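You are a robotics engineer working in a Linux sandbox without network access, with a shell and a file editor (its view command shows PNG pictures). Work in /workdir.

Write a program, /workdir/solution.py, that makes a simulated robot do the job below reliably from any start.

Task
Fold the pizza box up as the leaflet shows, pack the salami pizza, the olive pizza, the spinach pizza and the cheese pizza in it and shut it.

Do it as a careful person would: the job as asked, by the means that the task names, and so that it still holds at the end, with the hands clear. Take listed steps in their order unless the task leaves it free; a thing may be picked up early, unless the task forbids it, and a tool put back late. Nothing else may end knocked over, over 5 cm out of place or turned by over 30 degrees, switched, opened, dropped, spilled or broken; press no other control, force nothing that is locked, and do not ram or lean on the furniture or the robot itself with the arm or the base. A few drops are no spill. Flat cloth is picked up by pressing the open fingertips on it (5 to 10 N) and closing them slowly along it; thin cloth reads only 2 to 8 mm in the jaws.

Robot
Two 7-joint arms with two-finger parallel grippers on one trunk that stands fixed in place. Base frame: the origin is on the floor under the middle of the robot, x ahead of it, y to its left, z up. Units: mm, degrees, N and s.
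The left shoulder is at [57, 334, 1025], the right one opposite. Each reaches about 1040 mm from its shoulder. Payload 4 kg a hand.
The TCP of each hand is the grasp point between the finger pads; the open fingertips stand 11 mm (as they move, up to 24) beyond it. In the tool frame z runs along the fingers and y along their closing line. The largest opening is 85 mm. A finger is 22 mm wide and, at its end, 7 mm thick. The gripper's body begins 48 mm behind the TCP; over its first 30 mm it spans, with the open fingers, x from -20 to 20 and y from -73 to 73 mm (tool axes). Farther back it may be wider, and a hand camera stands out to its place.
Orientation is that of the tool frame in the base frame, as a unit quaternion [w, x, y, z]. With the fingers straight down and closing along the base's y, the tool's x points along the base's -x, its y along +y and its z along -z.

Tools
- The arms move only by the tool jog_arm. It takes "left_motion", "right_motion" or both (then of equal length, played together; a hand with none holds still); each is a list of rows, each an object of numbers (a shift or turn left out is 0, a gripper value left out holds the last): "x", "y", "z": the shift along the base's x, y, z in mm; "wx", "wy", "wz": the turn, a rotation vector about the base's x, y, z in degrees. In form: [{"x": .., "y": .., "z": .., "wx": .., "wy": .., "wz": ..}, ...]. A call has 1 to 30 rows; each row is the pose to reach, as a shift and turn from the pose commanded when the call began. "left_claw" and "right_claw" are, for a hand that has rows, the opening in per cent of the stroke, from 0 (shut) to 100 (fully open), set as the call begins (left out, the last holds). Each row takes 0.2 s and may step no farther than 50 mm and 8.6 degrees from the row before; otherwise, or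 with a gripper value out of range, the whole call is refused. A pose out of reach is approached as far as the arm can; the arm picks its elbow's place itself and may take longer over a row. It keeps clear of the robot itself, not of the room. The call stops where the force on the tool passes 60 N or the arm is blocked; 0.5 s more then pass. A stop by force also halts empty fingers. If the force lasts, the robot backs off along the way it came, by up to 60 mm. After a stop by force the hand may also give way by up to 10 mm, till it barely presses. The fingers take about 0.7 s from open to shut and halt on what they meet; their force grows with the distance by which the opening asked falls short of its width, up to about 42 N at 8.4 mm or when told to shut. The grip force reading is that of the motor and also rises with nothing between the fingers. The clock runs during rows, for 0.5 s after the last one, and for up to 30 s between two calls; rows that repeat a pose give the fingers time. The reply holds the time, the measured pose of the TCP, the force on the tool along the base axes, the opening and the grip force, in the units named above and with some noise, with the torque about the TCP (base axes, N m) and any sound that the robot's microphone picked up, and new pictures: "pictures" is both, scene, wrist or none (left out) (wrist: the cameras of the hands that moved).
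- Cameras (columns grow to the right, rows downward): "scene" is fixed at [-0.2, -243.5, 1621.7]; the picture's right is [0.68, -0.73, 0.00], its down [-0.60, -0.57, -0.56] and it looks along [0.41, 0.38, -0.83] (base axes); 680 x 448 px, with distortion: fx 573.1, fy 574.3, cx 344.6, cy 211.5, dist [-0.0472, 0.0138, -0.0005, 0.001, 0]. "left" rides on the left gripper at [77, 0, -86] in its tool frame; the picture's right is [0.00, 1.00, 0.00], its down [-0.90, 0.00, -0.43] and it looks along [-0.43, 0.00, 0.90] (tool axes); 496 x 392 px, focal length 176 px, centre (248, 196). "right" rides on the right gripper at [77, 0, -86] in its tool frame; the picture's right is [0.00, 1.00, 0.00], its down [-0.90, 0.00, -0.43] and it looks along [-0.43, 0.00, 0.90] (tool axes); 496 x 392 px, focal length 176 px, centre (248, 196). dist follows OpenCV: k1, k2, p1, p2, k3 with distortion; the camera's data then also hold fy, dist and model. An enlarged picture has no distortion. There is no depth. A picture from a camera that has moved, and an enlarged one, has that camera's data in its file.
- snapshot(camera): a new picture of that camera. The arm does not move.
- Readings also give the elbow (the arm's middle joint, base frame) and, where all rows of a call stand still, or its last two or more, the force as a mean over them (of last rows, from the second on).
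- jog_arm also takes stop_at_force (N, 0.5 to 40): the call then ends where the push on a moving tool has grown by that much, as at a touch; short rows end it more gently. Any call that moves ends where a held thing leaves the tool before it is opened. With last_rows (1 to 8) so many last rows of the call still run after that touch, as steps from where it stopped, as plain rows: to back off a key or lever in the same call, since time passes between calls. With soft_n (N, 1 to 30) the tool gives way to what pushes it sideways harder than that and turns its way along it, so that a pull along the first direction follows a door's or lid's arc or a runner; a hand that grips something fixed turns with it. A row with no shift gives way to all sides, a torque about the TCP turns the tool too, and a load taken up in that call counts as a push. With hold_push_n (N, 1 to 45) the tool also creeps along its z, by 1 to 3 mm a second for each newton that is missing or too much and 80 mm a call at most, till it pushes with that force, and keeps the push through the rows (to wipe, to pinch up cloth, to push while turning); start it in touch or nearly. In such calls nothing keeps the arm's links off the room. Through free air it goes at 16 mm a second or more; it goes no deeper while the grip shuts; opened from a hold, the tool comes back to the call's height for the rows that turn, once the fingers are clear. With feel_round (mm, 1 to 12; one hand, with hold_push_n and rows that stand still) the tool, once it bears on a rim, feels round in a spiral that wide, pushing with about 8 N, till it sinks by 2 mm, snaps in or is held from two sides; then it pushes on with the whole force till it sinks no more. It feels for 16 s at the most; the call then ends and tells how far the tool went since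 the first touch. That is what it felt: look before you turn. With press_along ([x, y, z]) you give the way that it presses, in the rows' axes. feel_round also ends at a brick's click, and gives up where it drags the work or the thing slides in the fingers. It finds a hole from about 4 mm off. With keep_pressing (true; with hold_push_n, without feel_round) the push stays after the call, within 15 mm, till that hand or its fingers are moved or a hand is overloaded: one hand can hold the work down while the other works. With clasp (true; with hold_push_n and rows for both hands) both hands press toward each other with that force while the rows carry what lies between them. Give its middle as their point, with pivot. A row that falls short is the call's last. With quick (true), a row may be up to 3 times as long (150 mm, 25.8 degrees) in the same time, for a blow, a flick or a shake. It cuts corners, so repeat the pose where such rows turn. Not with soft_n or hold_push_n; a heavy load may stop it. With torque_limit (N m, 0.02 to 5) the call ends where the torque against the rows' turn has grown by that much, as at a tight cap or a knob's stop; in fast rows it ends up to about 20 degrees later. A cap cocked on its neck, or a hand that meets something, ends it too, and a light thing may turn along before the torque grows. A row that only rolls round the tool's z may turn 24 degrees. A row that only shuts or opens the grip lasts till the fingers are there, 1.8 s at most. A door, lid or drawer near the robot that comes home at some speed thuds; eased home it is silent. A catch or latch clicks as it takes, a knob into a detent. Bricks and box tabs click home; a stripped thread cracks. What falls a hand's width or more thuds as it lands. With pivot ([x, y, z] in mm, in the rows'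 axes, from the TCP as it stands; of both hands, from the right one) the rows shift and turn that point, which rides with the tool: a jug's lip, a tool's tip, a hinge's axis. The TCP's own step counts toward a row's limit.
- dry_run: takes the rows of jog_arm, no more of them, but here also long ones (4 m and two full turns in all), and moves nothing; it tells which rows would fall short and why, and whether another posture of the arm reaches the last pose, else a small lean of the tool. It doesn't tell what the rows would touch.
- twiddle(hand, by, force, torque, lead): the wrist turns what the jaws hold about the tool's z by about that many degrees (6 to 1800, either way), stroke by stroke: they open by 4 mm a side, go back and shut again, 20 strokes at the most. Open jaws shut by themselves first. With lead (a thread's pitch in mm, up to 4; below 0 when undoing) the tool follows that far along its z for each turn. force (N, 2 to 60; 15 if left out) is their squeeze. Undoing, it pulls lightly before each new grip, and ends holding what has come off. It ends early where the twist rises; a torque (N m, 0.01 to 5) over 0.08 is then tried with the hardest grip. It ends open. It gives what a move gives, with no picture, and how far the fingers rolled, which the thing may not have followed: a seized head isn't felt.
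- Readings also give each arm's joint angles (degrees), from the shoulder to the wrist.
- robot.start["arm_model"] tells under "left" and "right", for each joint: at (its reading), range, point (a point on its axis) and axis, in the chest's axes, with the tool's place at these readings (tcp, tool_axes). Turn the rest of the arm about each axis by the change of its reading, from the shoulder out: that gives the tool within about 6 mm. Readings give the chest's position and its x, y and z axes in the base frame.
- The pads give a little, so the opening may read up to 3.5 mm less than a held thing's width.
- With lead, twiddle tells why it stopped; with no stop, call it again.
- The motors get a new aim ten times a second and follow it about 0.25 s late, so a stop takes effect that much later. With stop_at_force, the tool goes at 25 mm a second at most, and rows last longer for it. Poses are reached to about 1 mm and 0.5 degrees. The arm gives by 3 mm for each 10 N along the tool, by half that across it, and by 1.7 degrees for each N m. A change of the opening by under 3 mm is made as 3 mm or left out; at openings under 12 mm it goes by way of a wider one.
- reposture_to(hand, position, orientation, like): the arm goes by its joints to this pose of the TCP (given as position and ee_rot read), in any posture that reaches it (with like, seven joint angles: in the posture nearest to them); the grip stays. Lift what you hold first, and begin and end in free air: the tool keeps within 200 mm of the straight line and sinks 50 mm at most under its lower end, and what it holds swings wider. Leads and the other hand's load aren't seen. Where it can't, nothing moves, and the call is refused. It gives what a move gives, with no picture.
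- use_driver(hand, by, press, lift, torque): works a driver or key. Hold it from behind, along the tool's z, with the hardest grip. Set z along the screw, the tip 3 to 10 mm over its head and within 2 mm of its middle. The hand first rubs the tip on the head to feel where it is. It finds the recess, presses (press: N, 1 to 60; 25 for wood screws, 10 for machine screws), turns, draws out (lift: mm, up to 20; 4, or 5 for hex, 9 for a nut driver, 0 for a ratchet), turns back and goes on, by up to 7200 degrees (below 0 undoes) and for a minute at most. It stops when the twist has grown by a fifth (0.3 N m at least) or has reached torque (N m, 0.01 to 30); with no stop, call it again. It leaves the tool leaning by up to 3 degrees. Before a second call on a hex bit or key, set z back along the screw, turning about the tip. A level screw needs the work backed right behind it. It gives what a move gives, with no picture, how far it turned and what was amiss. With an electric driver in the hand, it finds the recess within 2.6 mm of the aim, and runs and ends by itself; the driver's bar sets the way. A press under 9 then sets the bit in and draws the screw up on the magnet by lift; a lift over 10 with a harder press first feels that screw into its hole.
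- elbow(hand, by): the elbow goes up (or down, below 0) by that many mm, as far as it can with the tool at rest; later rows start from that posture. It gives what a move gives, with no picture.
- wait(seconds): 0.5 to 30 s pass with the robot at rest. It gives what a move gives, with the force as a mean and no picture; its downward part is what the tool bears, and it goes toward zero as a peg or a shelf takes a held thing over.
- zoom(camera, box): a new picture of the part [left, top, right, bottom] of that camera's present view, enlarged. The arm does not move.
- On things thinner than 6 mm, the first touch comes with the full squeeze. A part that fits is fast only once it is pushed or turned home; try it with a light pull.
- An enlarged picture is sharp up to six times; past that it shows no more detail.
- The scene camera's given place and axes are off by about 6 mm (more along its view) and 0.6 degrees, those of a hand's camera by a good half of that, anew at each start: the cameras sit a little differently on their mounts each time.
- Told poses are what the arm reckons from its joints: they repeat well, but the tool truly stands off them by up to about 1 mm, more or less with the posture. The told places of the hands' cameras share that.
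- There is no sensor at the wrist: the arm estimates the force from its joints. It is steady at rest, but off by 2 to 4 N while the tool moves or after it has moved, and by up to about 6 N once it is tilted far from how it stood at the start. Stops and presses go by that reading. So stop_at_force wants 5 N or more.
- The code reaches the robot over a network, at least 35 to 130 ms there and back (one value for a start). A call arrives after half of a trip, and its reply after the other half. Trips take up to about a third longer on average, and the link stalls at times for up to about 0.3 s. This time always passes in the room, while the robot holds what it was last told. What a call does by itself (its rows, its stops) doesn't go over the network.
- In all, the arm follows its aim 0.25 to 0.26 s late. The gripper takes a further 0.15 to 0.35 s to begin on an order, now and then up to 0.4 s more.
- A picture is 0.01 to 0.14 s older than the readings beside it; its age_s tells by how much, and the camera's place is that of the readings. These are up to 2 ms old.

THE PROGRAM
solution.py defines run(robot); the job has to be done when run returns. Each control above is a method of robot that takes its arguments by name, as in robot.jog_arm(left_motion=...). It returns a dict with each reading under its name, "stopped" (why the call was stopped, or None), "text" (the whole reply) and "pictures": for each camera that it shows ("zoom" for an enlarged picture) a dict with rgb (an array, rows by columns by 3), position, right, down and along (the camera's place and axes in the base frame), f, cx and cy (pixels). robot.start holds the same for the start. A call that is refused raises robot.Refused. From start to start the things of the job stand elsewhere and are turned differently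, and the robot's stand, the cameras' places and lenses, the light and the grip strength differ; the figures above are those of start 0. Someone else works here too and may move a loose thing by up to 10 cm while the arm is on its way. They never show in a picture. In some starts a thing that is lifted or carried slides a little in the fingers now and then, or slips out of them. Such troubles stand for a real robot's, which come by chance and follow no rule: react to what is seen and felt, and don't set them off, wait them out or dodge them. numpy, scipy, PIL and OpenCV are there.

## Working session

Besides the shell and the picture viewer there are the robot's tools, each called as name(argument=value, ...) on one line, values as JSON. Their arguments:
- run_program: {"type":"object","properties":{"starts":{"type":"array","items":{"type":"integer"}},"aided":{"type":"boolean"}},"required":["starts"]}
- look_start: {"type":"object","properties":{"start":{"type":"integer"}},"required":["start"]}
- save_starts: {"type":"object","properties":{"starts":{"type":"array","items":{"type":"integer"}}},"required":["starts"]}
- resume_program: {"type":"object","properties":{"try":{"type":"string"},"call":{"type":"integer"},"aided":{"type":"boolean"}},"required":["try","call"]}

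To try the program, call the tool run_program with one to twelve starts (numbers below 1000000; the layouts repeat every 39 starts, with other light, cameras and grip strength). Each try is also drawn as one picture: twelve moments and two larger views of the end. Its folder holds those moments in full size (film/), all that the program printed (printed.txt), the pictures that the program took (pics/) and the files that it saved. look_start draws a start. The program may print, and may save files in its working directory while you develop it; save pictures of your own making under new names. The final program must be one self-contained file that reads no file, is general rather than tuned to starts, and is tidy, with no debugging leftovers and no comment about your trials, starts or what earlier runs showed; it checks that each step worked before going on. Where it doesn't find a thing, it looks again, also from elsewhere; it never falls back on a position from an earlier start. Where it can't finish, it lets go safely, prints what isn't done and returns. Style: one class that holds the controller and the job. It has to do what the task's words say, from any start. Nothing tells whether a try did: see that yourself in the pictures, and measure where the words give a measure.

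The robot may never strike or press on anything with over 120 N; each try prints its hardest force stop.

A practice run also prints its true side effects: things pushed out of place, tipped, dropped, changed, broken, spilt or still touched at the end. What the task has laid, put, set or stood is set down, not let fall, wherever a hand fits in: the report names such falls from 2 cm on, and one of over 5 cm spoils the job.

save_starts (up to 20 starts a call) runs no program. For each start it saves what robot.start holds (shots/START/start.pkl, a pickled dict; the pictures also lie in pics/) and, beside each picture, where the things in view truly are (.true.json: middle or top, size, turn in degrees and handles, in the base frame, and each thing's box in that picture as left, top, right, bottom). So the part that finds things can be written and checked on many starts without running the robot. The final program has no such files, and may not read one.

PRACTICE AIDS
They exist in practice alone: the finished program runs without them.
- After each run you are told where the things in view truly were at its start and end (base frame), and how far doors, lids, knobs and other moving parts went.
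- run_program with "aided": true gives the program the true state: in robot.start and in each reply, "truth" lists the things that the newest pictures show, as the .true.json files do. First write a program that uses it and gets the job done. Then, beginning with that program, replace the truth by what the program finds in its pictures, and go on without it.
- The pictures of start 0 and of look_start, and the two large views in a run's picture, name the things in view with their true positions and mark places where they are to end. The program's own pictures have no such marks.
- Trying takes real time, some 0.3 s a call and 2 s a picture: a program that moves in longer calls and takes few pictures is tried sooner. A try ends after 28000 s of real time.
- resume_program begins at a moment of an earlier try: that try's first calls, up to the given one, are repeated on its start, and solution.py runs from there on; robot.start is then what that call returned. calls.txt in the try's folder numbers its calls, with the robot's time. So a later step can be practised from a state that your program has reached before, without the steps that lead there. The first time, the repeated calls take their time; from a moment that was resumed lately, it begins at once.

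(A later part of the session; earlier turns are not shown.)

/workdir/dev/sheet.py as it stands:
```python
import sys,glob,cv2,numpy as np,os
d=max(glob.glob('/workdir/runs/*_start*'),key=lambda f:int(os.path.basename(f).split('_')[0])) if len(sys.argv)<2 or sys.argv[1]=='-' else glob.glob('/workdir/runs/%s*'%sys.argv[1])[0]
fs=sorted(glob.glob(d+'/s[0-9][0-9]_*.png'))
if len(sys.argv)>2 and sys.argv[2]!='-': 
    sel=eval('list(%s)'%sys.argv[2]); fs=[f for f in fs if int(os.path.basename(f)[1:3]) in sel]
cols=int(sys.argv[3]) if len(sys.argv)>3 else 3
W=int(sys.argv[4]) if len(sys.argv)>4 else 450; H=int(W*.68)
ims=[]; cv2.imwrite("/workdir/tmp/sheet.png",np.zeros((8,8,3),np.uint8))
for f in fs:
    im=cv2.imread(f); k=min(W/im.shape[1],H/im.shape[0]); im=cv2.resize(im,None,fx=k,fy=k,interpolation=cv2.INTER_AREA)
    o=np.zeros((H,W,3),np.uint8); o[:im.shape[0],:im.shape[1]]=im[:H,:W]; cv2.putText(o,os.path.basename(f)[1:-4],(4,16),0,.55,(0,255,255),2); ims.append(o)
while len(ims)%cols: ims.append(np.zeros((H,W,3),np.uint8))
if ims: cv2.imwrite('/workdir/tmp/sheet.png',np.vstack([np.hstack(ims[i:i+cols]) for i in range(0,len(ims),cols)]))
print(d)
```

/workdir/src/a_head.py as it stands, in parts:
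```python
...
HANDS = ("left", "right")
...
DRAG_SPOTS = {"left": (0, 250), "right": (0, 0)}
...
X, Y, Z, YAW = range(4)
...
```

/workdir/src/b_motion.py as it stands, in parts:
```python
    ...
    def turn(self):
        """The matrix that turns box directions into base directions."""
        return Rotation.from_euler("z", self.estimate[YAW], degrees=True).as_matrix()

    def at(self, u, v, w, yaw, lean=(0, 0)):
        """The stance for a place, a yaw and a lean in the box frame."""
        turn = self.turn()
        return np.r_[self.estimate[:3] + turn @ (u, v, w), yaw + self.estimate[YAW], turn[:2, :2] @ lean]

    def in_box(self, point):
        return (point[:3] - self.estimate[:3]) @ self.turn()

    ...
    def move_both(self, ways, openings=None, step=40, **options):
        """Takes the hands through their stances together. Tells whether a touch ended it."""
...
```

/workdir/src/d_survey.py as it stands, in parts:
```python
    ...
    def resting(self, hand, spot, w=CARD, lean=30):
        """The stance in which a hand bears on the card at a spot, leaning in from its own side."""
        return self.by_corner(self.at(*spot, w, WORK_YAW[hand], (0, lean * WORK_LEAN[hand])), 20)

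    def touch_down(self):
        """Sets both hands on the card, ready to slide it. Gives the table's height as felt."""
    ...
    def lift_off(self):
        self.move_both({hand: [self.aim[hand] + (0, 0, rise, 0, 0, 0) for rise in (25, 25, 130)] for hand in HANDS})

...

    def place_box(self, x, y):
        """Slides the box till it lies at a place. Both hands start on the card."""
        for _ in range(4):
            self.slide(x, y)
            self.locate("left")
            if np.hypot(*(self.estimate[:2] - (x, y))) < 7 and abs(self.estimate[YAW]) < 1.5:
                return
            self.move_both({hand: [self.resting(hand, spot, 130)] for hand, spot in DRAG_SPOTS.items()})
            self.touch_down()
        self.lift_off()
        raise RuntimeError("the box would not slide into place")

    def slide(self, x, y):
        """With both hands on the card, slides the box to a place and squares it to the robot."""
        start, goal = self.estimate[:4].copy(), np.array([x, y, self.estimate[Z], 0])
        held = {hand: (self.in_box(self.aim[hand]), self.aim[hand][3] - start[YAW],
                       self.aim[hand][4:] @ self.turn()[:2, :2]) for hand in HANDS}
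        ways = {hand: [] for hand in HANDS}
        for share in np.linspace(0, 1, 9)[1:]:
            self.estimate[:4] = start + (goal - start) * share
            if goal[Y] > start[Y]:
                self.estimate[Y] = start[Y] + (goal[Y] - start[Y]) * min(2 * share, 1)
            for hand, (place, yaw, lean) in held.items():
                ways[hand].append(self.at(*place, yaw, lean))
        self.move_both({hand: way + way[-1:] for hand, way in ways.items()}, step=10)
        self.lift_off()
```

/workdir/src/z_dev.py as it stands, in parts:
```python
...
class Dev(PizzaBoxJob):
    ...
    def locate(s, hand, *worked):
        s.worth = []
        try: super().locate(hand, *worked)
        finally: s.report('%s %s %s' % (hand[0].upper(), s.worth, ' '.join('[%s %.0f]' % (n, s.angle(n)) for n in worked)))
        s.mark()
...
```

```bash
cd /workdir && cat src/e_track.py src/f_fold.py src/z_dev.py src/build.py dev/s2.py
```

```text
    # ---------------------------------------------------------------- following the box

    def angle(self, name):
        return self.estimate[FOLD[name]]

    def expect(self, angles):
        """Notes the angles at which panels should now stand."""
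        for name, angle in angles.items():
            self.estimate[FOLD[name]] = angle

    def likeliest_angle(self, views, estimate, name):
        """The angle of a panel at which the box's silhouette covers the most card and the least table."""
        trial, expected = estimate.copy(), estimate[FOLD[name]]
        angles, scores = np.r_[expected, np.arange(0, 121, 4)], []
        for angle in angles:
            trial[FOLD[name]] = angle
            scores.append(sum(np.sum(view["kind"] * self.draw(view, trial)) for view in views))
        return angles[np.argmax(scores - 2 * np.abs(angles - expected))]

    def track(self, views, estimate, worked):
        """Fits the box near an estimate. Gives the fit and its worth: zero if it is not well fixed."""
        spread = self.spread()
        for name in PANELS:
            spread[FOLD[name]] = 12 if name in worked else 4 if estimate[FOLD[name]] > 5 else 0
        fitted = self.fit(views, estimate, spread)[0]
        estimate = np.r_[fitted[:4], estimate[4:]]
        for name in worked:
            estimate[FOLD[name]] = self.likeliest_angle(views, estimate, name)
            spread[FOLD[name]] = 4
        fitted, errors, share = self.fit(views, estimate, spread, (5, 3, 3))
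        kept = [X, Y, YAW] + [FOLD[name] for name in worked]
        estimate[kept] = fitted[kept]
        return estimate, share * (max(errors[X], errors[Y], 2 * errors[YAW]) < 1.2)

    def locate(self, hand, *worked):
        """Finds the box anew from where a hand is, and the angles of the panels that were just worked."""
        start, views = self.aim[hand].copy(), []
        for offset in ((0, 0, 0), (0, 0, 70), (-40, -70 * WORK_LEAN[hand], 110)):
            if any(offset):
                self.move(hand, start + (*offset, 0, 0, 0))
            views = views[-1:] + self.look(hand)
            best = self.track(views, self.estimate, worked)
            if best[1] < 0.65:
                guesses = self.search(views, self.estimate, 120, 30)
                best = max([best] + [self.track(views, guess, worked) for guess in guesses], key=lambda fit: fit[1])
            if best[1] >= 0.5:
                self.estimate = best[0]
                return
        raise RuntimeError("the box was lost from sight")

    def holds(self, hand, spot):
        return self.holder == hand and np.hypot(*(self.in_box(self.stance(hand))[:2] - spot)) < 28

    def hold(self, hand, spot, other, against=(0, 0), force=42, lean=30):
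        """Has one hand pin the card at a spot and takes the other to a stance."""
        if self.holds(hand, spot):
            self.move(OTHER[hand], other)
            return
        self.let_go()
        for _ in range(3):
            self.move_both({hand: [self.resting(hand, spot, 110, lean)], OTHER[hand]: [other]}, {hand: 20})
            self.locate(hand)
            self.move(hand, self.resting(hand, spot, 110, lean), self.resting(hand, spot, 60, lean))
            self.move(hand, self.resting(hand, spot, -8, lean), step=5, stop_at_force=8)
            if abs(self.stance(hand)[2] - self.resting(hand, spot, CARD, lean)[2]) < 4:
                self.press(hand, force, (*np.multiply(against, 0.12), -1), keep_pressing=True)
                self.holder = hand
                return
            self.shift(hand, (0, 0, 90))
        raise RuntimeError("the card could not be held down")

    def let_go(self):
        if self.holder:
            hand, self.holder = self.holder, None
            self.shift(hand, (0, 0, 32), (0, 0, 32), (0, 0, 115))
            self.settle(hand)

    # ---------------------------------------------------------------- folding

    def lift_edge(self, hand, crease, out, length, yaw, lean, to=48, force=17):
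        """Presses a pad against a flat panel's cut edge and carries the edge up round its crease."""
        lean = np.array(lean) - 5.5 * out

        def pad(distance, w):
            return self.by_corner(self.at(*(crease + out * distance), w, yaw, lean), 60, 30, out)

        self.move(hand, pad(length + 6, 80), pad(length + 6, 80), opening=60)
        self.move(hand, pad(length + 6, 20), pad(length + 6, 5))
        self.move(hand, pad(length + 6, -5), step=1, stop_at_force=6)
        self.press(hand, force, (*-out, -0.15), rows=8)
        if (self.in_box(self.stance(hand)) - self.in_box(pad(length, 0)))[:2] @ out < -11:
            self.shift(hand, (0, 0, 15), (0, 0, 60))
            return
        arc = np.cumsum([1.5, 1.5, 2, 2, 3, 3, 4, 4, 5] + [6] * 10) / length
        arc = np.r_[arc[arc < np.radians(to - 2)], np.radians([to, to])]
        self.shift(hand, *[(*(out * length * (np.cos(a) - 1)), length * np.sin(a)) for a in arc])
        clear = out * (length * (1 - np.cos(arc[-1])) + 14)
        self.shift(hand, (*(out * 12), 0), (*clear, 0), (*clear, 50))

    def bend_over(self, hand, crease, out, length, yaw, lean, to, force, dwell):
        """Pushes a raised panel well past upright with the shut fingers, so that its crease sets."""
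        floor = 2 + 11 * np.sin(np.radians(np.hypot(*lean)))

        def tip(distance, w):
            return self.at(*(crease + out * distance), max(w, floor), yaw, lean)

        self.move(hand, tip(length + 15, 80), tip(length + 15, 80), opening=0)
        way = [tip(length + 15, 12), tip(length + 15, 2)]
        for angle in np.r_[15, np.arange(25, to - 4, 12), to, to]:
            cos, sin = self.direction(angle)
            if angle <= 90:
                way.append(tip(length * cos + 1.5 * sin + 10.5, length * sin - 13.5))
            else:
                bulge = np.interp(angle, [120, 135], [1, 0])
                way.append(tip((length - 8) * cos + 1.5 * sin + 6.5 + 6 * bulge,
                               1.5 + (length - 8) * sin - 1.5 * cos - 8 * bulge))
        self.move(hand, *way)
        if force:
            self.press(hand, force)
            self.wait(dwell)
        self.move(hand, tip(-5, 38), tip(35, 45), tip(38, 85))

    def fold(self, name, hand, along, lean, spot, to, least, rest, force=0, dwell=0):
        """Folds a panel up with one hand while the other pins the card at the spot."""
        _, crease, out, outline = PANELS[name]
        out = np.array(out)
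        crease = crease + along * np.abs(out[::-1])
        length = np.max((np.array(outline) - crease) @ out)
        yaw = WORK_YAW[hand] if out[0] else 180
        panel = (hand, crease, out, length, yaw, (0, lean * WORK_LEAN[hand]))
        bends = 0
        for attempt in range(7):
            bent = self.angle(name) > 45
            self.hold(OTHER[hand], spot, self.at(*(crease + out * (-25 if bent else 45)), 110, *panel[4:]), out)
            self.locate(hand, name)
            if not self.holds(OTHER[hand], spot):
                continue
            if self.angle(name) >= least - 2 * max(bends - 1, 0):
                return
            if self.angle(name) < 11:
                self.lift_edge(*panel, force=17 - 2 * (attempt % 3))
                self.expect({name: 20})
            else:
                self.bend_over(*panel, to + 3 * bends, force and force + 3 * bends, dwell)
                self.expect({name: rest})
                bends += 1
        raise RuntimeError("the %s would not stand" % name)

    def tuck_ear(self, name, hand, lean, spot):
        """Sweeps an ear inward with one finger and pinches it against its side wall."""
        across = 1 if name.startswith("far") else -1
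        along = PANELS[name][2][1]
        lean = lean * WORK_LEAN[hand]

        def jaws(inner, v, opening, w=16):
            return self.at(across * (inner + opening / 2), along * v + np.tan(np.radians(lean)) * (33 - w),
                           w - self.shortening(opening), WORK_YAW[hand], (0, lean))

        sweep = []
        for angle in range(-30, 140, 15):
            cos, sin = self.direction(angle)
            sweep.append((91.5 - 30 * sin + 1.5 * cos + 12.5 * np.clip((100 - angle) / 20, 0, 1),
                          93.2 + 30 * cos + 1.5 * sin + 11 * np.clip(angle / 10, -1, 1)))
        for attempt in range(4):
            self.hold(OTHER[hand], spot, self.at(across * 60, along * 85, 110, WORK_YAW[hand], (0, lean)))
            self.locate(hand, name)
            if not self.holds(OTHER[hand], spot):
                continue
            if attempt and self.angle(name) > 60:
                self.expect({name: 95})
                return
            self.move(hand, jaws(*sweep[0], 42, 75), jaws(*sweep[0], 42, 75), opening=42)
            self.move(hand, *[jaws(*point, 42) for point in sweep], jaws(69, 81, 42), step=20)
            self.move(hand, *[jaws(85.5, 81, 6)] * 8, opening=6)
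            self.move(hand, *[jaws(79.5, 81, 18)] * 3, jaws(79.5, 81, 18, 75), opening=18)
            self.expect({name: 95})
        raise RuntimeError("the %s would not stay in" % name)

    def lift_front(self, spot):
        """Raises the inner wall off the table, so that a finger fits under it."""
        for attempt in range(5):
            self.hold("left", spot, self.at(0, -210, 110, 0), (0, -1))
            self.locate("right", "inner wall")
            if not self.holds("left", spot):
                continue
            if self.angle("inner wall") > 18:
                return
            self.lift_edge("right", np.array([0, -148]), np.array([0, -1]), 49, 0, (0, 0), 66, 15 + attempt % 2 * 2)
            self.expect({"inner wall": 32})
        raise RuntimeError("the front wall could not be lifted")

    def roll_front(self):
        """Pushes the front wall up and rolls the inner wall over it. Ends with the fingers astride both."""

        def finger(v, w, offset, lean=0):
            return self.by_corner(self.at(-45, v - 96.6, w + 1.5, 0, (0, lean)), 42, offset, (0, 1))

        way = [finger(-116, 20, 28), finger(-112, 1.5, 28)]
        for wall, bend in ((0, 20), (2, 35), (5, 50), (10, 65), (20, 70), (35, 72), (50, 75)):
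            cos, sin = self.direction(wall + bend)
            v, w = MIRROR * (48.1 * self.direction(wall) + 6.6 * self.direction(wall + bend / 5))
            if wall + bend <= 90:
                way.append(finger(v - 46 * cos - 1.5 * sin - 5, max(w + 46 * sin - 13, 1), 28))
            else:
                bulge = np.interp(wall + bend, [120, 135], [1, 0])
                way.append(finger(v - 39 * cos - 1.5 * sin - 6 * bulge, w + 39 * sin - 1.5 * cos - 8 * bulge, 28))
        for v, w, lean in ((-6, 75, 10), (10, 73, 18), (22, 68, 24), (29, 61, 26), (32, 54, 26),
                           (33, 46, 24), (33, 38, 18), (32, 30, 10), (31, 24, 3)):
            way += [finger(v, w, 21, lean)] * 2
        self.move("right", finger(-116, 60, 28), finger(-116, 60, 28), opening=42)
        self.move("right", *way)
        self.move("right", *[self.at(-45, -87.6, w, 0) for w in (20, 14, 14, 14, 8, 6, 6)], opening=26)
        self.move("right", *[self.at(-45, -92.6, 6, 0)] * 3, opening=14)

    def latch_front(self):
        """Presses the wall's top down while the other hand guides the tabs over their slots."""
        self.let_go()
        top = [self.at(60, v, w, 270, (-20, 0)) for v, w in ((-40, 110), (-92, 85), (-92, 62))]
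        self.move("left", *top, opening=0)
        self.clicks = 0
        for attempt in range(4):
            self.press("left", 25)
            self.press("left", 45, (0, 0.1, -1), rows=10, keep_pressing=True)
            for opening in (0, 13):
                self.move("right", *[self.at(-45, -93.3, 6, 0)] * 4, opening=opening)
            if self.clicks:
                break
            self.shift("left", (0, 0, 25), (0, 0, 25))
            self.settle("left")
            self.move("left", self.at(45, -92 - 3 * (-1) ** attempt, 62, 270, (-20, 0)))
        self.shift("left", (0, 0, 25), (0, 0, 25), (0, 40, 80))
        self.move("right", *[self.at(-45, -93.3, 6, 0)] * 3, self.at(-45, -93.3, 110, 0), opening=34)
        self.settle("left")
        self.move_both({"left": [self.resting("left", DRAG_SPOTS["left"], 130)],
                        "right": [self.at(0, -60, 130, 0)]}, {"left": 20})

    def fold_tray(self):
        """Steps 2 to 5 of the leaflet: side walls, ears, front wall and inner wall."""
        self.fold("near side", "right", -35, 15, (8, 25), to=142, least=81, rest=86, force=14, dwell=12)
        self.fold("far side", "left", 35, 15, (-8, -25), to=142, least=81, rest=86, force=14, dwell=12)
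        self.tuck_ear("far back ear", "left", 10, (-8, -25))
        self.tuck_ear("near back ear", "right", 25, (0, 225))
        self.tuck_ear("near front ear", "right", 15, (0, 225))
        self.tuck_ear("far front ear", "right", 22, (0, 225))
        self.lift_front((0, 35))
        self.roll_front()
        self.latch_front()
        self.expect({"near side": 89.5, "far side": 89.5, "near front ear": 90, "far front ear": 90,
                     "front wall": 90, "wall top": 90, "inner wall": 90})
        self.locate("right", "front wall")
        if self.angle("front wall") < 80:
            raise RuntimeError("the front wall did not latch")

    def fold_lid(self):
        """Step 6 of the leaflet. The flap is left springy, as it has to keep the lid shut."""
        self.fold("far wing", "left", 265, 15, (0, 190), to=148, least=91, rest=100, force=13, dwell=8)
        self.fold("flap", "left", 0, 0, (0, 190), to=115, least=48, rest=62)
        self.fold("near wing", "right", 215, 25, (0, 280), to=148, least=91, rest=100, force=13, dwell=8)



# ======================= development harness (not part of the final program)
import pickle, time, traceback, builtins
np.set_printoptions(precision=1, suppress=True, linewidth=220)
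_log = open('log.txt', 'w')
def print(*a):
    _log.write(' '.join(map(str, a)) + '\n'); _log.flush()
    if a and str(a[0]).startswith(('Not done', 'Done', 'SUM')): builtins.print(*a)
class Spy:
    def __init__(s, robot):
        s.robot = robot; s.Refused = robot.Refused; s.start = robot.start; s.n = CALL0; s.T = {}; s.job = None; s.pic = 0
        if 'left_position' not in s.start: s.start = s.wait(seconds=.5)
    def truth(s, r):
        tr = r.get('truth')
        if not tr: return
        if isinstance(tr, dict): tr = tr.get('things', tr)
        out = []
        for t in tr:
            o = s.T.get(t['name']); s.T[t['name']] = t
            if 'now' in t and abs(t['now'] - s.T.get('_' + t['name'], 0)) > .95:
                s.T['_' + t['name']] = t['now']
                out.append('%s=%.0f' % (t['name'][10:].replace('left ', 'N').replace('right ', 'F').replace(' ', '_'), t['now']))
            if 'tilt' in t and o and (np.abs(np.subtract(o['centre'], t['centre'])).max() > 1.5 or abs(o['yaw'] - t['yaw']) > 1 or o['tilt'] != t['tilt']):
                out.insert(0, '%s %s y%s t%s' % (t['name'], [int(x) for x in t['centre']], t['yaw'], t['tilt']))
        if out: print('      T:', ' '.join(dict.fromkeys(out)))
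    def __getattr__(s, name):
        def call(**k):
            import sys
            f = sys._getframe(1); tags = []
            while f and len(tags) < 1:
                if f.f_code.co_name not in ('move_both', 'move', 'shift', 'press', 'wait', 'look', '<listcomp>', '<lambda>', 'locate'): tags.append(f.f_code.co_name)
                f = f.f_back
            try: r = getattr(s.robot, name)(**k)
            except s.Refused as e:
                print('REFUSED', tags, e); raise
            s.n += 1; j = s.job
            if name == 'jog_arm' and j:
                keep = j.reply; j.reply = r; msg = ''
                for h in HANDS:
                    if h + '_motion' in k:
                        st = j.stance(h); msg += '%s %s F%s o%.1f g%.0f ' % (h[0].upper(), np.r_[j.in_box(st), st[3] - j.estimate[YAW], st[4:] @ j.turn()[:2, :2]], j.force(h), r[h + '_opening'], r[h + '_grip_force'])
                j.reply = keep
                extra = [l for l in r['text'].split('\n') if not l.startswith(('time_s', 'left_', 'right_', 'chest', 'truth', 'stops so far', 'left joints', 'right joints'))]
                extra = re.sub(r'the force on the tool changed by as much.*', 'touch', ' | '.join(extra)).replace('the held thing left the tool; the commanded pose is now the measured one', 'LEFT')
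                print('#%d %.0fs %s' % (s.n, r['time_s'], tags[0]), msg, extra[:220])
            s.truth(r)
            return r
        return call
class Dev(PizzaBoxJob):
    def make_view(s, hand, picture):
        v = super().make_view(hand, picture); s.robot.pic += 1
        rec = dict(hand=hand, picture=dict(picture, rgb=cv2.imencode('.png', picture['rgb'])[1]), reply={k: x for k, x in s.reply.items() if k not in ('pictures', 'truth')},
                   aim=s.aim, estimate=s.estimate.copy(), T=dict(s.robot.T), call=s.robot.n, state=s.state())
        pickle.dump(rec, open('v%03d.pkl' % s.robot.n, 'wb')); v['call'] = s.robot.n
        return v
    def state(s):
        return {k: x for k, x in vars(s).items() if k not in ('robot', 'reply', 'rims')}
    def report(s, tag=''):
        T = s.robot.T; b = T.get('pizza box'); e = s.estimate; out = []
        for n, i in FOLD.items():
            t = T.get('pizza box ' + n.replace('near', 'left').replace('far', 'right').replace('wing', 'lid wing').replace('flap', 'lid flap'))
            if (t and abs(t['now'] - e[i]) > 2) or (not t and abs(e[i]) > 1 and not b): out.append('%s %.0f(%s)' % (n, e[i], t and round(t['now'])))
        print('   E#%d' % s.robot.n, tag, e[:4], 'err', b and e[:4] - [*b['centre'][:2], 740, b['yaw']], ', '.join(out))
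    def calibrate(s, views, table=None):
        ok = super().calibrate(views, table); s.report('calib %s L%s R%s' % (ok, np.round(s.estimate[MOUNT['left']], 2), np.round(s.estimate[MOUNT['right']], 2))); return ok
    def track(s, views, estimate, worked):
        r = super().track(views, estimate, worked); s.worth = getattr(s, 'worth', []) + [round(float(r[1]), 2)]; return r
    def locate(s, hand, *worked):
        s.worth = []
        try: super().locate(hand, *worked)
        finally: s.report('%s %s %s' % (hand[0].upper(), s.worth, ' '.join('[%s %.0f]' % (n, s.angle(n)) for n in worked)))
        s.mark()
    def mark(s):
        pickle.dump(s.state(), open('state%03d.pkl' % s.robot.n, 'wb'))
def run(robot):
    spy = Spy(robot); job = Dev(spy); spy.job = job; vars(job).update(STATE or {}); t0 = time.time()
    try: script(job)
    except Exception: print(traceback.format_exc()); builtins.print(traceback.format_exc().splitlines()[-1])
    print('real time', time.time() - t0, 'cpu', time.process_time())
"""build.py script.py [run call]  -> dev solution;  build.py final -> tidy solution"""
import sys,glob,pickle,base64
parts=sorted(glob.glob('/workdir/src/[a-y]_*.py'))
src=''.join(open(p).read() for p in parts).rstrip()+'\n'
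if sys.argv[1]=='final':
    src+='\n\ndef run(robot):\n    PizzaBoxJob(robot).run()\n'
else:
    call=0; state=None
    if len(sys.argv)>3:
        call=int(sys.argv[3]); state=pickle.load(open(glob.glob('/workdir/runs/%s_*/state%03d.pkl'%(sys.argv[2],call))[0],'rb'))
    src+=open('/workdir/src/z_dev.py').read()+'CALL0=%d\nimport base64\nSTATE=pickle.loads(base64.b64decode(%r))\n'%(call,base64.b64encode(pickle.dumps(state)))+open('/workdir/dev/'+sys.argv[1]).read()
open('/workdir/solution.py','w').write(src); compile(src,'s','exec')
def script(j):
    j.take_postures()
    above=j.survey(); x,y=j.choose_place(above); print('place',x,y,'board',j.board_edge)
    j.place_box(x,y)
    j.fold_tray()
```

```bash
cd /workdir && cat dev/ops.py && ls runs | tail -20 && ls dev tmp && cat dev/last.sh
```

```text
def rot2(a): a=np.radians(a); return np.array([np.cos(a),np.sin(a)])
def short(o): return np.interp(o,[0,20,42,65,85],[0,.3,2.4,6.8,13])
def corner(s,st,y,op,toward=None):
    """state that puts the lowest corner of the finger face at offset y (toward a box direction) on st's point"""
    R=ori(st); ax=R.apply([0,1,0]); sg=1 if toward is None else np.sign(ax@s.D(*toward))
    x=-11*np.clip(R.apply([1,0,0])[2]*20,-1,1)
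    q=st.copy(); q[:3]-=R.apply([x,sg*y,-short(op)]); return q
def hold(s,h,u,v,yaw,lu=0,lv=0,w=3,n=42,op=20,against=(0,0)):
    P=lambda w:corner(s,s.B(u,v,w,yaw,lu,lv),0,op)
    s.H(h,P(90),P(w+2),claw=op/.85)
    s.push(h,n,(*(np.array(against)*.12),-1),keep_pressing=True,tag='hold')
def unhold(s,h,up=110):
    s.rel(h,(0,0,32),(0,0,32)); s.sync(h); q=s.inB(s.cmd[h]); q[2]=up; s.H(h,s.B(*q))
def lift(s,h,hinge,out,L,yaw,lean=(0,0),to=48,N=17,op=60,extra=0):
    B=s.B; hinge=np.array(hinge,float); out=np.array(out,float); l=np.array(lean)-5.5*out
    P=lambda d,w:corner(s,B(*(hinge+out*d),w,yaw,*l),op/2,op,out)
    s.H(h,P(L+6,80),claw=op/.85)
    for k in range(3):
        s.H(h,P(L+6,4))
        s.H(h,P(L+6,-5),step=1,stop_at_force=6,tag='table')
        s.push(h,N-2*k,(*-out,-.15),rows=8,tag='edge')
        d0=(s.inB(s.meas(h))-s.inB(P(L,0)))[:2]@out
        if d0<-11:
            s.rel(h,(0,0,15),(*(out*(10-d0)),15),tag='missed %.1f'%d0); s.sync(h); continue
        ang=np.degrees(np.cumsum([1.5,1.5,2,2,3,3,4,4,5]+[6]*20)/L); ang=np.r_[ang[ang<to-2],to,to]
        s.rel(h,*[(*(out*(L*(np.cos(t)-1)-extra*min(1,L*t/30))),L*np.sin(t)) for t in np.radians(ang)],tag='lift')
        ok=s.force(h)[:2]@out>4
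        s.rel(h,(*(out*12),0),(*(out*(L*(1-np.cos(np.radians(to)))+18)),0),tag='off %s d0=%.1f'%(ok,d0)); s.sync(h)
        return hinge+out*d0*.8
def over(s,h,hinge,out,L,yaw,lean=(0,0),to=133,frm=15,dwell=0,press=0):
    B=s.B; hinge=np.array(hinge,float); out=np.array(out,float)
    P=lambda d,w:B(*(hinge+out*d),max(w,2+11*np.sin(np.radians(np.hypot(*lean)))),yaw,*lean)
    s.H(h,P(L+20,45),P(L+20,45),claw=0)
    way=[P(L+20,12),P(L+18,2)]
    for a in np.r_[frm,np.arange(25,to-4,12),to]:
        c,n=rot2(a)
        if a<=90: way.append(P(L*c+1.5*n+12.5-2,1.5+L*n-15))
        else:
            r=L-8; k=np.interp(a,[120,135],[1,0]); way.append(P(r*c+1.5*n+6.5+6*k,1.5+r*n-1.5*c-8*k))
    s.H(h,*way,way[-1],tag='over')
    if press: s.push(h,press,(0,0,-1),tag='press')
    if dwell:
        r_=s.robot.wait(seconds=dwell); s.calls+=1; s.truth(r_)
    s.H(h,P(-5,38),P(35,45),P(40,75),tag='off')
def ear(s,h,su,sv,yaw,lean=(0,0),to=145,side=86,r=40,R=13):
    B=s.B; t=np.radians(side); up=np.array([su*np.cos(t),0,np.sin(t)]); inn=np.array([-su*np.sin(t),0,np.cos(t)]); al=np.array([0,sv,0.])
    H=np.array([su*91.5,sv*93.2,1.5]); way=[]
    for a in np.r_[-32,-15,np.linspace(0,to,11)]:
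        c,n=rot2(a); e=al*c+inn*n; nn=al*n-inn*c
        hh=np.interp(a,[60,120],[42,20]); p=H+up*hh+e*r; nh=nn[:2]/np.linalg.norm(nn[:2])
        way.append(B(*(p[:2]+nh*R),9,yaw,*lean))
    top=way[0].copy(); top[2]=s.table+85
    s.H(h,top,*way,*way[-1:]*6,claw=0,tag='ear')
    q=s.inB(way[-1]); s.H(h,B(q[0]-su*8,q[1],q[2]+10,yaw,*lean),B(q[0]-su*20,q[1]+sv*10,70,yaw,*lean),B(q[0]-su*20,q[1]+sv*10,85,yaw,*lean),tag='off')

def front(s,h='right',yaw=0,U=-45):
    B=s.B
    s.R(B(0,-200,120,yaw))
    hg=lift(s,h,(0,-148),(0,-1),49,yaw,to=66,N=15)
    s.frame()
    op=42
    P=lambda x,z:corner(s,B(U,-96.6+x,1.5+max(z,1),yaw),op/2+7,op,(0,1))
    s.R(P(-120,50),P(-120,50),rc=op/.85)
    def C(t1,b,r=42):
        c,n=rot2(t1+b); p=48.1*rot2(t1)*[-1,1]+6.6*rot2(t1+b/5)*[-1,1]
        if t1+b<=90: return P(p[0]-46*c-1.5*n-5,p[1]+46*n-13)
        k=np.interp(t1+b,[120,135],[1,0]); return P(p[0]-(r-3)*c-1.5*n-6*k,p[1]+(r-3)*n-1.5*c-8*k)
    s.R(P(-112,1.5),*[C(*q) for q in ((0,20),(2,35),(5,50),(10,65),(20,70),(35,72),(50,75))],tag='up')

def nudge(s,h,su,yaw,lean):
    P=lambda u,w:s.B(su*u,-50,w,yaw,*lean)
    s.H(h,P(130,85),P(125,30),*[P(102,30)]*10,tag='nudge'); s.H(h,P(125,32),P(125,85))
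def roll(s,h='right',yaw=0,U=-45):
    B=s.B
    P=lambda x,z,l,op=42:corner(s,B(U,-96.6+x,1.5+z,yaw,0,l),op/2,op,(0,1))
    for x,z,l in ((-6,75,10),(10,73,18),(22,68,24),(29,61,26),(32,54,26),(33,46,24),(33,38,18),(32,30,10),(31,24,3)):
        s.R(P(x,z,l),tag='a%d %d'%(x,z))
    for o,c in ((30,9),(19,6),(13,4)):
        q=B(U,-96.6+c,20,yaw); s.R(q,q,q,rc=o/.85,tag='close')
    unhold(s,'left',90)
    s.L(B(60,-40,90,270,-20,0),B(60,-92,80,270,-20,0),B(60,-92,62,270,-20,0),lc=0)
    s.shot('roll',cam='right')
    s.push('left',25,(0,0,-1),rows=10,keep_pressing=True,tag='top')
    q=B(U,-96.6+3.3,20,yaw); s.R(q,q,q,rc=0,tag='close')
    s.shot('roll'); s.shot('roll',cam='right')
    s.R(q,q,q,rc=40); s.rel('right',(0,0,80)); unhold(s,'left',150); s.shot('end'); s.shot('end',cam='right')
def lidpt(b,l,sl,d):
    """(v,w) of a point sl along the lid from its hinge and d inward of it, back wall at b, lid crease at l"""
    h=np.array([96.6,1.5])+48.1*rot2(b); e=rot2(b+l)
    return h+sl*e+d*np.array([-e[1],e[0]])
def W(s,t):
    s.r=s.robot.wait(seconds=t); s.calls+=1; s.truth(s.r)
def ear2(s,h,su,sv,yaw,lv=0,frm=-32,gap=6,op=52,r=30,w=16,dwell=0):
    B=s.B; way=[]
    def P(uf,vc,o,w=w): return B(su*(uf+o/2),sv*vc+np.tan(np.radians(lv))*(33-w),w-short(o),yaw,0,lv)
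    for a in np.r_[frm,np.arange(frm//15*15+15,140,15)]:
        c,n=rot2(a); p=np.array([91.5,93.2])+r*np.array([-n,c])+1.5*np.array([c,n])
        way.append((p[0]+12.5*np.clip((100-a)/20,0,1),p[1]+11*np.clip(a/10,-1,1)))
    s.H(h,P(*way[0],op,75),P(*way[0],op,75),claw=op/.85)
    s.H(h,*[P(*q,op) for q in way],P(93-op/2-2.5,way[-1][1]-3,op),step=20,tag='ear')
    q=P(93-gap-1,way[-1][1]-3,gap); s.H(h,*[q]*6,claw=gap/.85,tag='pinch')
    if dwell: W(s,dwell)
    q=P(93-gap-1-6,way[-1][1]-3,gap+12); s.H(h,q,q,q,P(93-gap-7,way[-1][1]-3,gap+12,75),claw=(gap+12)/.85,tag='off')
def pizza(s,h,name,u,v,grip):
    t=s.T[name+' pizza']; c=t['centre']; yaw=(t['yaw']+90+90)%180-90
    P=lambda z:np.array([c[0],c[1],z,yaw,0,0.])
    z=750+6-short(51)
    s.H(h,P(860),P(z),claw=66/.85)
    s.H(h,*[P(z)]*4,claw=grip/.85,tag='grip')
    s.H(h,P(z+15),P(z+100),P(z+100),tag='up')
    Q=lambda w:s.B(u,v,w,-90)
    w=3+6-short(51)
    s.H(h,Q(w+110),Q(w+15),Q(w+.5),Q(w+.5),tag='down')
    s.H(h,*[Q(w+.5)]*3,claw=58/.85); s.H(h,Q(110),tag='left')
def swing(s):
    B=s.B
    def P(b,l=0,r=160):
        if l==0: e=lidpt(b,0,183.3,-1.5); return B(0,e[0]+11,e[1]-22,270)
        e=lidpt(b,l,r,-1.5); return B(0,e[0]+11,e[1],270)
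    return P
def look(s): s.truth(s.robot.snapshot(camera='scene')); s.calls+=1
def shut(s):
    B=s.B; G=30
    def RP(v,w,lean=30):   # foremost corner of closed tip
        c,n=rot2(lean); return B(0,v-11*c,w-11*n,-270,0,lean)
    def LP(v,w):           # inner corner of front finger
        c,n=rot2(G); o=np.array([v,w])+42.5*np.array([c,-n])+13*np.array([-n,-c]); return B(0,*o,180,0,-G)
    def on(b,l,r):
        a=b+l; p=lidpt(b,l,r,-1.5)
        if a<180-G: p=p+7*np.array([1,-1])*rot2(G)
        return LP(*p)
    s.go(left=[B(0,380,240,180,0,-G),on(30,0,172)],right=[B(0,-150,120,-270,0,30),RP(-110,30)],lc=100,rc=0)
    s.R(RP(-99.5,28),step=10)
    s.L(*[on(*q) for q in ((40,0,170),(55,0,165),(70,3,150),(85,8,120),(90,15,95),(90,25,80),(90,40,72),(90,50,70))],step=20,tag='swing'); look(s)
    F=lambda phi:LP(25.5,49.6+1.5/np.cos(np.radians(phi))+71.1*np.tan(np.radians(phi)))
    s.L(F(30),F(18),F(18),step=10,tag='low'); s.shot('low',at=(0,0,60),rad=220)
    s.R(RP(-120,40),RP(-120,80),step=20)
    s.R(RP(-95,80),RP(-76,78),RP(-76,78),step=6,tag='tuck'); s.shot('tuck',at=(0,0,60),rad=220)
    s.go(left=[F(p) for p in (16,14,12,10,9,9)],right=[RP(-76,w) for w in (73,69,66,64,64,64)],tag='down'); s.shot('down',at=(0,0,60),rad=220)
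    s.R(RP(-100,66),RP(-105,100),RP(-50,105),RP(-50,95),step=15,tag='round'); look(s)
    s.push('right',10,(0,0,-1),rows=12,tag='press'); look(s)
    s.rel('left',(0,10,0),(0,30,100)); s.shot('press',at=(0,0,60),rad=220)
    s.rel('right',(0,0,10),(0,0,100),step=10); s.shot('end',at=(0,0,60),rad=220)
    W(s,20); s.shot('end',at=(0,0,60),rad=220)
025_start18
026_start18
027_start18
028_start18
029_start18
030_start18
031_start18
032_start18
033_start18
034_start18
035_start18
036_start18
037_start27
037_start35
037_start36
037_start7
038_start30
038_start35
038_start7
038_start9
dev:
core.py
e1.py
e2.py
last.sh
ops.py
s1.py
s2.py
sheet.py

tmp:
a.png
b.png
geo.py
hand.py
lay.py
lay2.py
lay3.py
leaf.py
m0.png
m1.png
m2.png
mont.py
sheet.png
stitch.py
top.py
v1.py
d=$(ls -d /workdir/runs/*_start* | sort -V | tail -1); cat $d/log.txt | tail -n ${1:-200}; python3 /workdir/dev/sheet.py - ${2:--} ${3:-3} ${4:-450}
```

```bash
cd /workdir && for d in runs/038_*; do echo == $d; grep -E "slide|E#|place|T: pizza box \[" $d/log.txt | cut -c1-230 | head -24; done
```

```text
== runs/038_start30
   E#17 calib True L[ 2.3 -1.6 -1.2  0.4  0.1  0.1] R[-0.2  3.8 -6.  -0.  -0.  -0.2] [510.9  58.7 737.7   5.2] err [ 0.9 -0.3 -2.3  0.2] 
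   E#21 calib True L[ 2.3  0.1 -2.8  0.3  0.1  0.1] R[-0.2  4.8 -8.3 -0.1 -0.  -0.3] [510.5  58.7 739.9   5.1] err [-0.5 -0.3 -0.1  0.1] 
place 488.53913830245745 127.7419585146215 board -157.2580414853785
#22 39s slide L [  0.8 236.8   8.1 270.4   0.4 -30.8] F[-1.2 -6.8 21.2] o20.0 g2 R [ 12.7   7.9   7.7 -90.2   1.8  30.7] F[ 8.  -4.6 17. ] o21.6 g3  
      T: pizza box [505, 120, 741] y4.0 t0
      T: pizza box [501, 121, 742] y3.0 t0
   E#26 L [1.0]  [501.3 121.  739.9   3. ] err [ 0.3  0.  -0.1  0. ] 
#27 44s place_box L [ -0.1 241.  134.8 270.   -0.1 -29.9] F[ 0.9 -0.9 -0.2] o19.6 g0 R [ -0.4  10.2 134.6 -90.1  -0.2  30.2] F[1.5 0.3 0. ] o19.6 g0  
#32 56s slide L [  0.5 236.2   8.1 270.1   0.  -30.8] F[-2.  -7.4 19.3] o20.0 g1 R [ 11.    6.5   7.8 -90.1   1.5  30.3] F[ 7.1 -5.3 18.3] o21.6 g5  
      T: pizza box [501, 124, 741] y3.0 t0
      T: pizza box [498, 125, 742] y2.0 t0
   E#36 L [1.0]  [498.4 125.2 739.9   2.6] err [ 0.4  0.2 -0.1  0.6] 
#37 60s place_box L [  0.1 240.4 135.4 269.5  -0.2 -30.1] F[ 0.1 -1.2 -1.3] o19.6 g0 R [ -0.3   9.7 134.9 -90.3  -0.1  30.1] F[ 0.1  0.2 -0.5] o19.6 g0  
#42 72s slide L [ -0.8 237.    8.1 269.6  -0.3 -30.5] F[-4.  -3.8 21.2] o20.4 g3 R [  9.1   7.7   7.8 -90.3   0.9  30.5] F[ 5.2 -5.  19.3] o21.2 g5  
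      T: pizza box [495, 127, 741] y2.0 t0
   E#46 L [1.0]  [495.9 126.6 739.9   2.3] err [ 0.9 -0.4 -0.1  0.3] 
#47 76s place_box L [  0.1 241.  135.7 269.9   0.  -30.2] F[ 0.7 -0.4 -0.4] o19.6 g0 R [ -0.1   8.8 135.4 -89.7  -0.3  30.3] F[0.6 0.5 0.4] o19.6 g0  
#52 87s slide L [ -1.8 239.3   8.  270.1   0.  -30.3] F[-6.3 -3.1 23.5] o21.2 g5 R [  6.8   9.5   8.1 -89.5   0.8  30.6] F[ 2.8 -2.3 19.9] o20.8 g4  
   E#56 L [1.0]  [495.5 127.  739.9   2.2] err [ 0.5 -0.  -0.1  0.2] 
#57 93s place_box L [ -0.  240.1 136.4 269.7  -0.1 -30.1] F[ 0.3 -1.2 -0.6] o19.6 g0 R [ -0.2   9.8 135.6 -89.9   0.1  30.2] F[ 2.6  0.9 -1.3] o19.6 g0  
    j.place_box(x,y)
  File "solution.py", line 525, in place_box
    raise RuntimeError("the box would not slide into place")
RuntimeError: the box would not slide into place
== runs/038_start35
   E#17 calib True L[-2.3  0.4  0.7  0.1 -0.2  0.1] R[ 1.3  6.4 -8.8 -0.3  0.3 -0.7] [372.4 263.5 741.1 -18.5] err [-0.6  0.5  1.1 -0.5] 
   E#21 calib True L[-2.2  0.1  1.   0.1 -0.1  0.1] R[ 1.3  6.3 -8.3 -0.3  0.3 -0.7] [372.4 263.5 740.7 -18.5] err [-1.6 -0.5  0.7 -0.5] 
place 390.4314713916265 338.51077011601575 board 53.51077011601575
#22 45s slide L [  8.5 240.7   8.5 269.7   1.4 -29.8] F[11.2 -0.1 18.4] o21.2 g4 R [ -3.8  14.4   7.1 -90.3  -0.7  31.2] F[-4.5 -0.9 17.9] o20.7 g2  
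      T: pizza box [383, 334, 741] y-9.0 t0
      T: pizza box [384, 332, 742] y-9.0 t0
   E#26 L [0.79]  [382.7 331.8 740.7  -9.2] err [-1.3 -0.2  0.7 -0.2] 
#27 50s place_box L [  0.2 240.9 135.7 270.    0.1 -30.3] F[-0.6  0.7  0.7] o19.6 g0 R [  0.3   9.3 135.3 -90.    0.1  30.2] F[ 1.1 -1.2  1. ] o20.1 g0  
#32 62s slide L [  7.7 242.    8.5 269.4   1.4 -30.3] F[ 9.7  0.6 16.2] o21.2 g4 R [ -2.9  13.3   7.1 -89.8  -0.3  30.9] F[-3.4 -3.1 18.9] o20.7 g3  
      T: pizza box [386, 340, 741] y-6.0 t0
   E#36 L [0.91]  [385.5 339.  740.7  -6.3] err [-0.5  0.   0.7 -0.3] 
#37 67s place_box L [  0.4 239.9 135.1 270.3  -0.  -29.9] F[-1.8  0.8  1.3] o19.6 g0 R [ -0.1   9.8 135.9 -89.9  -0.4  30.2] F[1.1 1.3 0.8] o20.1 g0  
#42 78s slide L [  8.2 240.8   8.3 269.7   1.7 -29.7] F[11.6 -1.6 18.2] o21.2 g4 R [ -2.9  13.2   6.9 -89.8  -0.6  30.9] F[-4.6 -6.5 22.4] o21.2 g5  
      T: pizza box [388, 339, 742] y-5.0 t0
   E#46 L [0.93]  [386.9 339.2 740.7  -5.6] err [-1.1  0.2  0.7 -0.6] 
#47 83s place_box L [  0.4 240.3 135.3 270.   -0.3 -30.3] F[-1.5  0.1  0.9] o19.6 g0 R [  0.3  10.  136.2 -90.   -0.1  30.3] F[ 1.5 -0.1  0.3] o20.1 g0  
#52 95s slide L [  9.  241.4   8.5 269.5   1.3 -29.9] F[10.7  0.3 18.2] o21.2 g4 R [ -2.1  13.4   7.1 -89.9  -0.3  30.6] F[-3.1 -5.1 19.7] o20.7 g3  
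   E#56 L [0.91]  [387.4 339.9 740.7  -4.7] err [-0.6 -0.1  0.7 -0.7] 
#57 100s place_box L [  0.2 240.1 134.9 270.2  -0.1 -30.1] F[-0.9  0.1  0.4] o19.6 g0 R [  0.2   9.2 135.9 -89.8  -0.2  29.8] F[ 2.1  0.5 -0.7] o20.1 g0  
    j.place_box(x,y)
  File "solution.py", line 525, in place_box
    raise RuntimeError("the box would not slide into place")
RuntimeError: the box would not slide into place
== runs/038_start7
   E#17 calib True L[ 2.2 -0.7  0.6  0.5 -0.5  0.3] R[-1.6  2.1  2.3  0.2 -0.1 -0.1] [351.1 155.1 739.1   4. ] err [ 0.1  0.1 -0.9 -0. ] 
   E#21 calib True L[ 2.   0.3 -0.   0.4 -0.5  0.2] R[-1.6  2.4  1.4  0.2 -0.1 -0.1] [350.9 155.1 740.1   4. ] err [-0.1  0.1  0.1 -0. ] 
place 340.9167744678729 176.1426676045204 board -108.8573323954796
#22 52s slide L [ -5.  236.4   7.6 269.7  -0.6 -30.3] F[-8.3 -3.9 23.8] o20.9 g5 R [  8.4   7.5   7.6 -90.1   1.2  30.3] F[ 4.9 -9.5 18.3] o21.1 g4  
      T: pizza box [351, 171, 741] y3.0 t0
      T: pizza box [349, 171, 742] y3.0 t0
   E#26 L [0.94]  [348.7 172.  740.1   3.2] err [-0.3  1.   0.1  0.2] 
#27 56s place_box L [  0.2 241.1 135.6 270.3  -0.  -30.3] F[-0.5 -0.8  1.2] o19.7 g0 R [ -0.5   9.7 135.5 -90.    0.   30. ] F[-0.3  1.3 -0.7] o19.7 g0  
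#32 67s slide L [ -3.5 237.8   7.8 270.2  -0.5 -30.7] F[-9.  -2.4 21. ] o20.9 g4 R [  7.5   8.7   7.8 -90.3   1.   30.4] F[ 3.8 -8.7 19.4] o20.9 g4  
      T: pizza box [347, 173, 741] y3.0 t0
   E#35 L [0.93]  [347.  173.8 740.1   2.8] err [ 0.   0.8  0.1 -0.2] 
#36 71s place_box L [  0.2 240.1 135.7 270.2   0.1 -30.3] F[-1.4  0.1  0.7] o19.7 g0 R [ -0.5   9.4 123.1 -90.2  -0.2  29.6] F[ 0.2  2.  -0.1] o19.7 g0  
#41 82s slide L [ -4.6 237.7   7.7 270.4  -0.4 -30.8] F[-9.1 -0.9 23.6] o21.1 g5 R [  4.6   8.    7.9 -90.2   0.6  30.1] F[ 2.5 -8.8 22.6] o20.9 g3  
   E#45 L [0.89]  [346.3 174.7 740.1   2.6] err [0.3 0.7 0.1 0.6] 
#46 86s place_box L [  0.7 240.7 135.8 270.1   0.3 -29.7] F[-0.9 -0.8  0.8] o19.7 g0 R [ -0.6   9.3 135.3 -89.9  -0.1  30.1] F[-0.6  1.4 -0.8] o19.7 g0  
#51 97s slide L [ -4.  239.3   7.8 270.3  -0.5 -30.1] F[-10.2  -0.6  22.8] o21.1 g5 R [  5.1   8.8   7.8 -89.7   0.5  30.8] F[ 3.3 -6.9 21.8] o20.9 g3  
   E#55 L [0.95]  [345.1 174.9 740.1   2.5] err [ 0.1 -0.1  0.1  0.5] 
#56 102s place_box L [  0.2 240.9 135.8 269.7   0.  -29.8] F[-1.6 -0.5  1.2] o19.7 g0 R [  0.2   9.4 135.5 -90.1   0.3  30.1] F[-1.1  0.8 -0.6] o19.7 g0  
    j.place_box(x,y)
  File "solution.py", line 525, in place_box
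    raise RuntimeError("the box would not slide into place")
RuntimeError: the box would not slide into place
== runs/038_start9
   E#17 calib True L[-2.8  0.8 -5.1  0.2  0.2 -0.1] R[-2.4 -1.6  1.1 -0.   0.   0. ] [477.4 305.6 737.9  -9.8] err [ 0.4 -0.4 -2.1  0.2] 
   E#21 calib True L[-2.9  2.3 -6.4  0.1  0.2 -0.1] R[-2.3 -0.9 -0.8 -0.1  0.1 -0. ] [477.3 305.7 739.6  -9.9] err [-0.7 -1.3 -0.4  0.1] 
place 491.28897802447096 326.7292785759713 board 41.72927857597131
#22 62s slide L [  9.3 240.8   7.6 269.5   1.8 -30.2] F[12.   0.2 16.2] o21.7 g4 R [ -1.8  13.2   8.3 -89.9   0.4  30.9] F[-5.  -4.5 17.9] o20.8 g3  
      T: pizza box [485, 327, 741] y-5.0 t0
      T: pizza box [486, 325, 742] y-5.0 t0
   E#26 L [0.9]  [486.7 325.1 739.6  -5. ] err [ 0.7  0.1 -0.4  0. ] 
#27 68s place_box L [ -0.3 240.4 136.6 270.2  -0.2 -29.8] F[ 2.4  1.6 -1.6] o19.5 g0 R [ -0.6  10.6 134.6 -89.8   0.2  30. ] F[ 1.1 -1.6 -1. ] o19.5 g0  
#32 79s slide L [  9.7 241.6   7.6 269.6   1.1 -29.4] F[11.7 -0.3 17.5] o21.7 g5 R [ -1.3  13.    7.9 -89.9   0.1  30.5] F[-6.1 -6.6 18.9] o20.8 g3  
      T: pizza box [488, 328, 741] y-4.0 t0
   E#36 L [0.9]  [488.7 327.7 739.6  -3.7] err [ 0.7  0.7 -0.4  0.3] 
#37 85s place_box L [ -0.7 241.7 136.6 269.8  -0.3 -29.9] F[ 2.1  0.3 -1. ] o19.5 g0 R [  1.6   8.9 135.3 -90.2   0.1  30.2] F[ 1.9 -0.8 -0.3] o19.5 g0  
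#42 97s slide L [  8.7 242.1   7.6 269.4   1.2 -29.6] F[ 9.3  0.5 15.7] o21.7 g4 R [  0.3  11.2   8.1 -90.3   0.1  30.8] F[-6.1 -7.7 20.1] o20.8 g3  
   E#46 L [0.9]  [490.  328.  739.6  -3.3] err [ 1.  -0.  -0.4 -0.3] 
#47 103s place_box L [ -0.5 240.2 134.6 269.9   0.1 -30.2] F[ 1.6  0.6 -0.5] o19.5 g0 R [ -0.4   9.9 135.1 -89.8  -0.   30.1] F[ 2. -1.  0.] o19.5 g0  
#52 115s slide L [  8.2 241.3   7.5 269.5   1.7 -30. ] F[ 8.8  0.1 17.5] o21.7 g4 R [ -0.8  11.9   8.3 -90.3   0.3  30.7] F[-4.8 -6.8 19.6] o20.8 g3  
   E#56 L [0.89]  [489.6 327.5 739.6  -3.1] err [ 0.6  0.5 -0.4 -0.1] 
#57 121s place_box L [  0.  240.8 136.  270.    0.2 -30.2] F[-0.4 -0.6 -0.7] o19.5 g0 R [ -0.2   9.6 135.5 -90.1   0.   30. ] F[ 0.4  0.  -1.9] o19.5 g0  
    j.place_box(x,y)
  File "solution.py", line 525, in place_box
    raise RuntimeError("the box would not slide into place")
RuntimeError: the box would not slide into place
```

```bash
cd /workdir && python3 - <<'E'
import re
p='src/d_survey.py'; s=open(p).read()
a=s.index('    def place_box'); 
s=s[:a]+'''    def place_box(self, x, y):
        """Slides the box till it lies at a place, square to the robot. Both hands start on the card."""
        for attempt in range(5):
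            if attempt:
                self.move_both({hand: [self.resting(hand, spot, 130)] for hand, spot in DRAG_SPOTS.items()})
                self.touch_down()
            self.slide(x, y)
            self.locate("left")
            if np.hypot(*(self.estimate[:2] - (x, y))) < 9 + 2 * attempt and abs(self.estimate[YAW]) < 2 + attempt / 2:
                return
        raise RuntimeError("the box would not slide into place")

    def slide(self, x, y):
        """Drags the box with both hands. They aim past the goal, since arms and pads give."""
        start = self.estimate[:4].copy()
        change = np.array([x, y, start[Z], 0]) - start
        change[:2] *= 1.04 + 6 / max(np.hypot(*change[:2]), 6)
        change[YAW] *= 1.25 + 3 / max(abs(change[YAW]), 1)
        held = {hand: (self.in_box(self.aim[hand]), self.aim[hand][3] - start[YAW],
                       self.aim[hand][4:] @ self.turn()[:2, :2]) for hand in HANDS}
        ways = {hand: [] for hand in HANDS}
        for share in np.linspace(0, 1, 9)[1:]:
            self.estimate[:4] = start + change * share
            if change[Y] > 0:
                self.estimate[Y] = start[Y] + change[Y] * min(2 * share, 1)
            for hand, (place, yaw, lean) in held.items():
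                ways[hand].append(self.at(*place, yaw, lean))
        self.move_both({hand: way + way[-1:] for hand, way in ways.items()}, step=10)
        self.estimate[[X, Y, YAW]] = x, y, 0
        self.lift_off()
'''
open(p,'w').write(s)
E
python3 src/build.py s2.py
```

```text
(no output)
```

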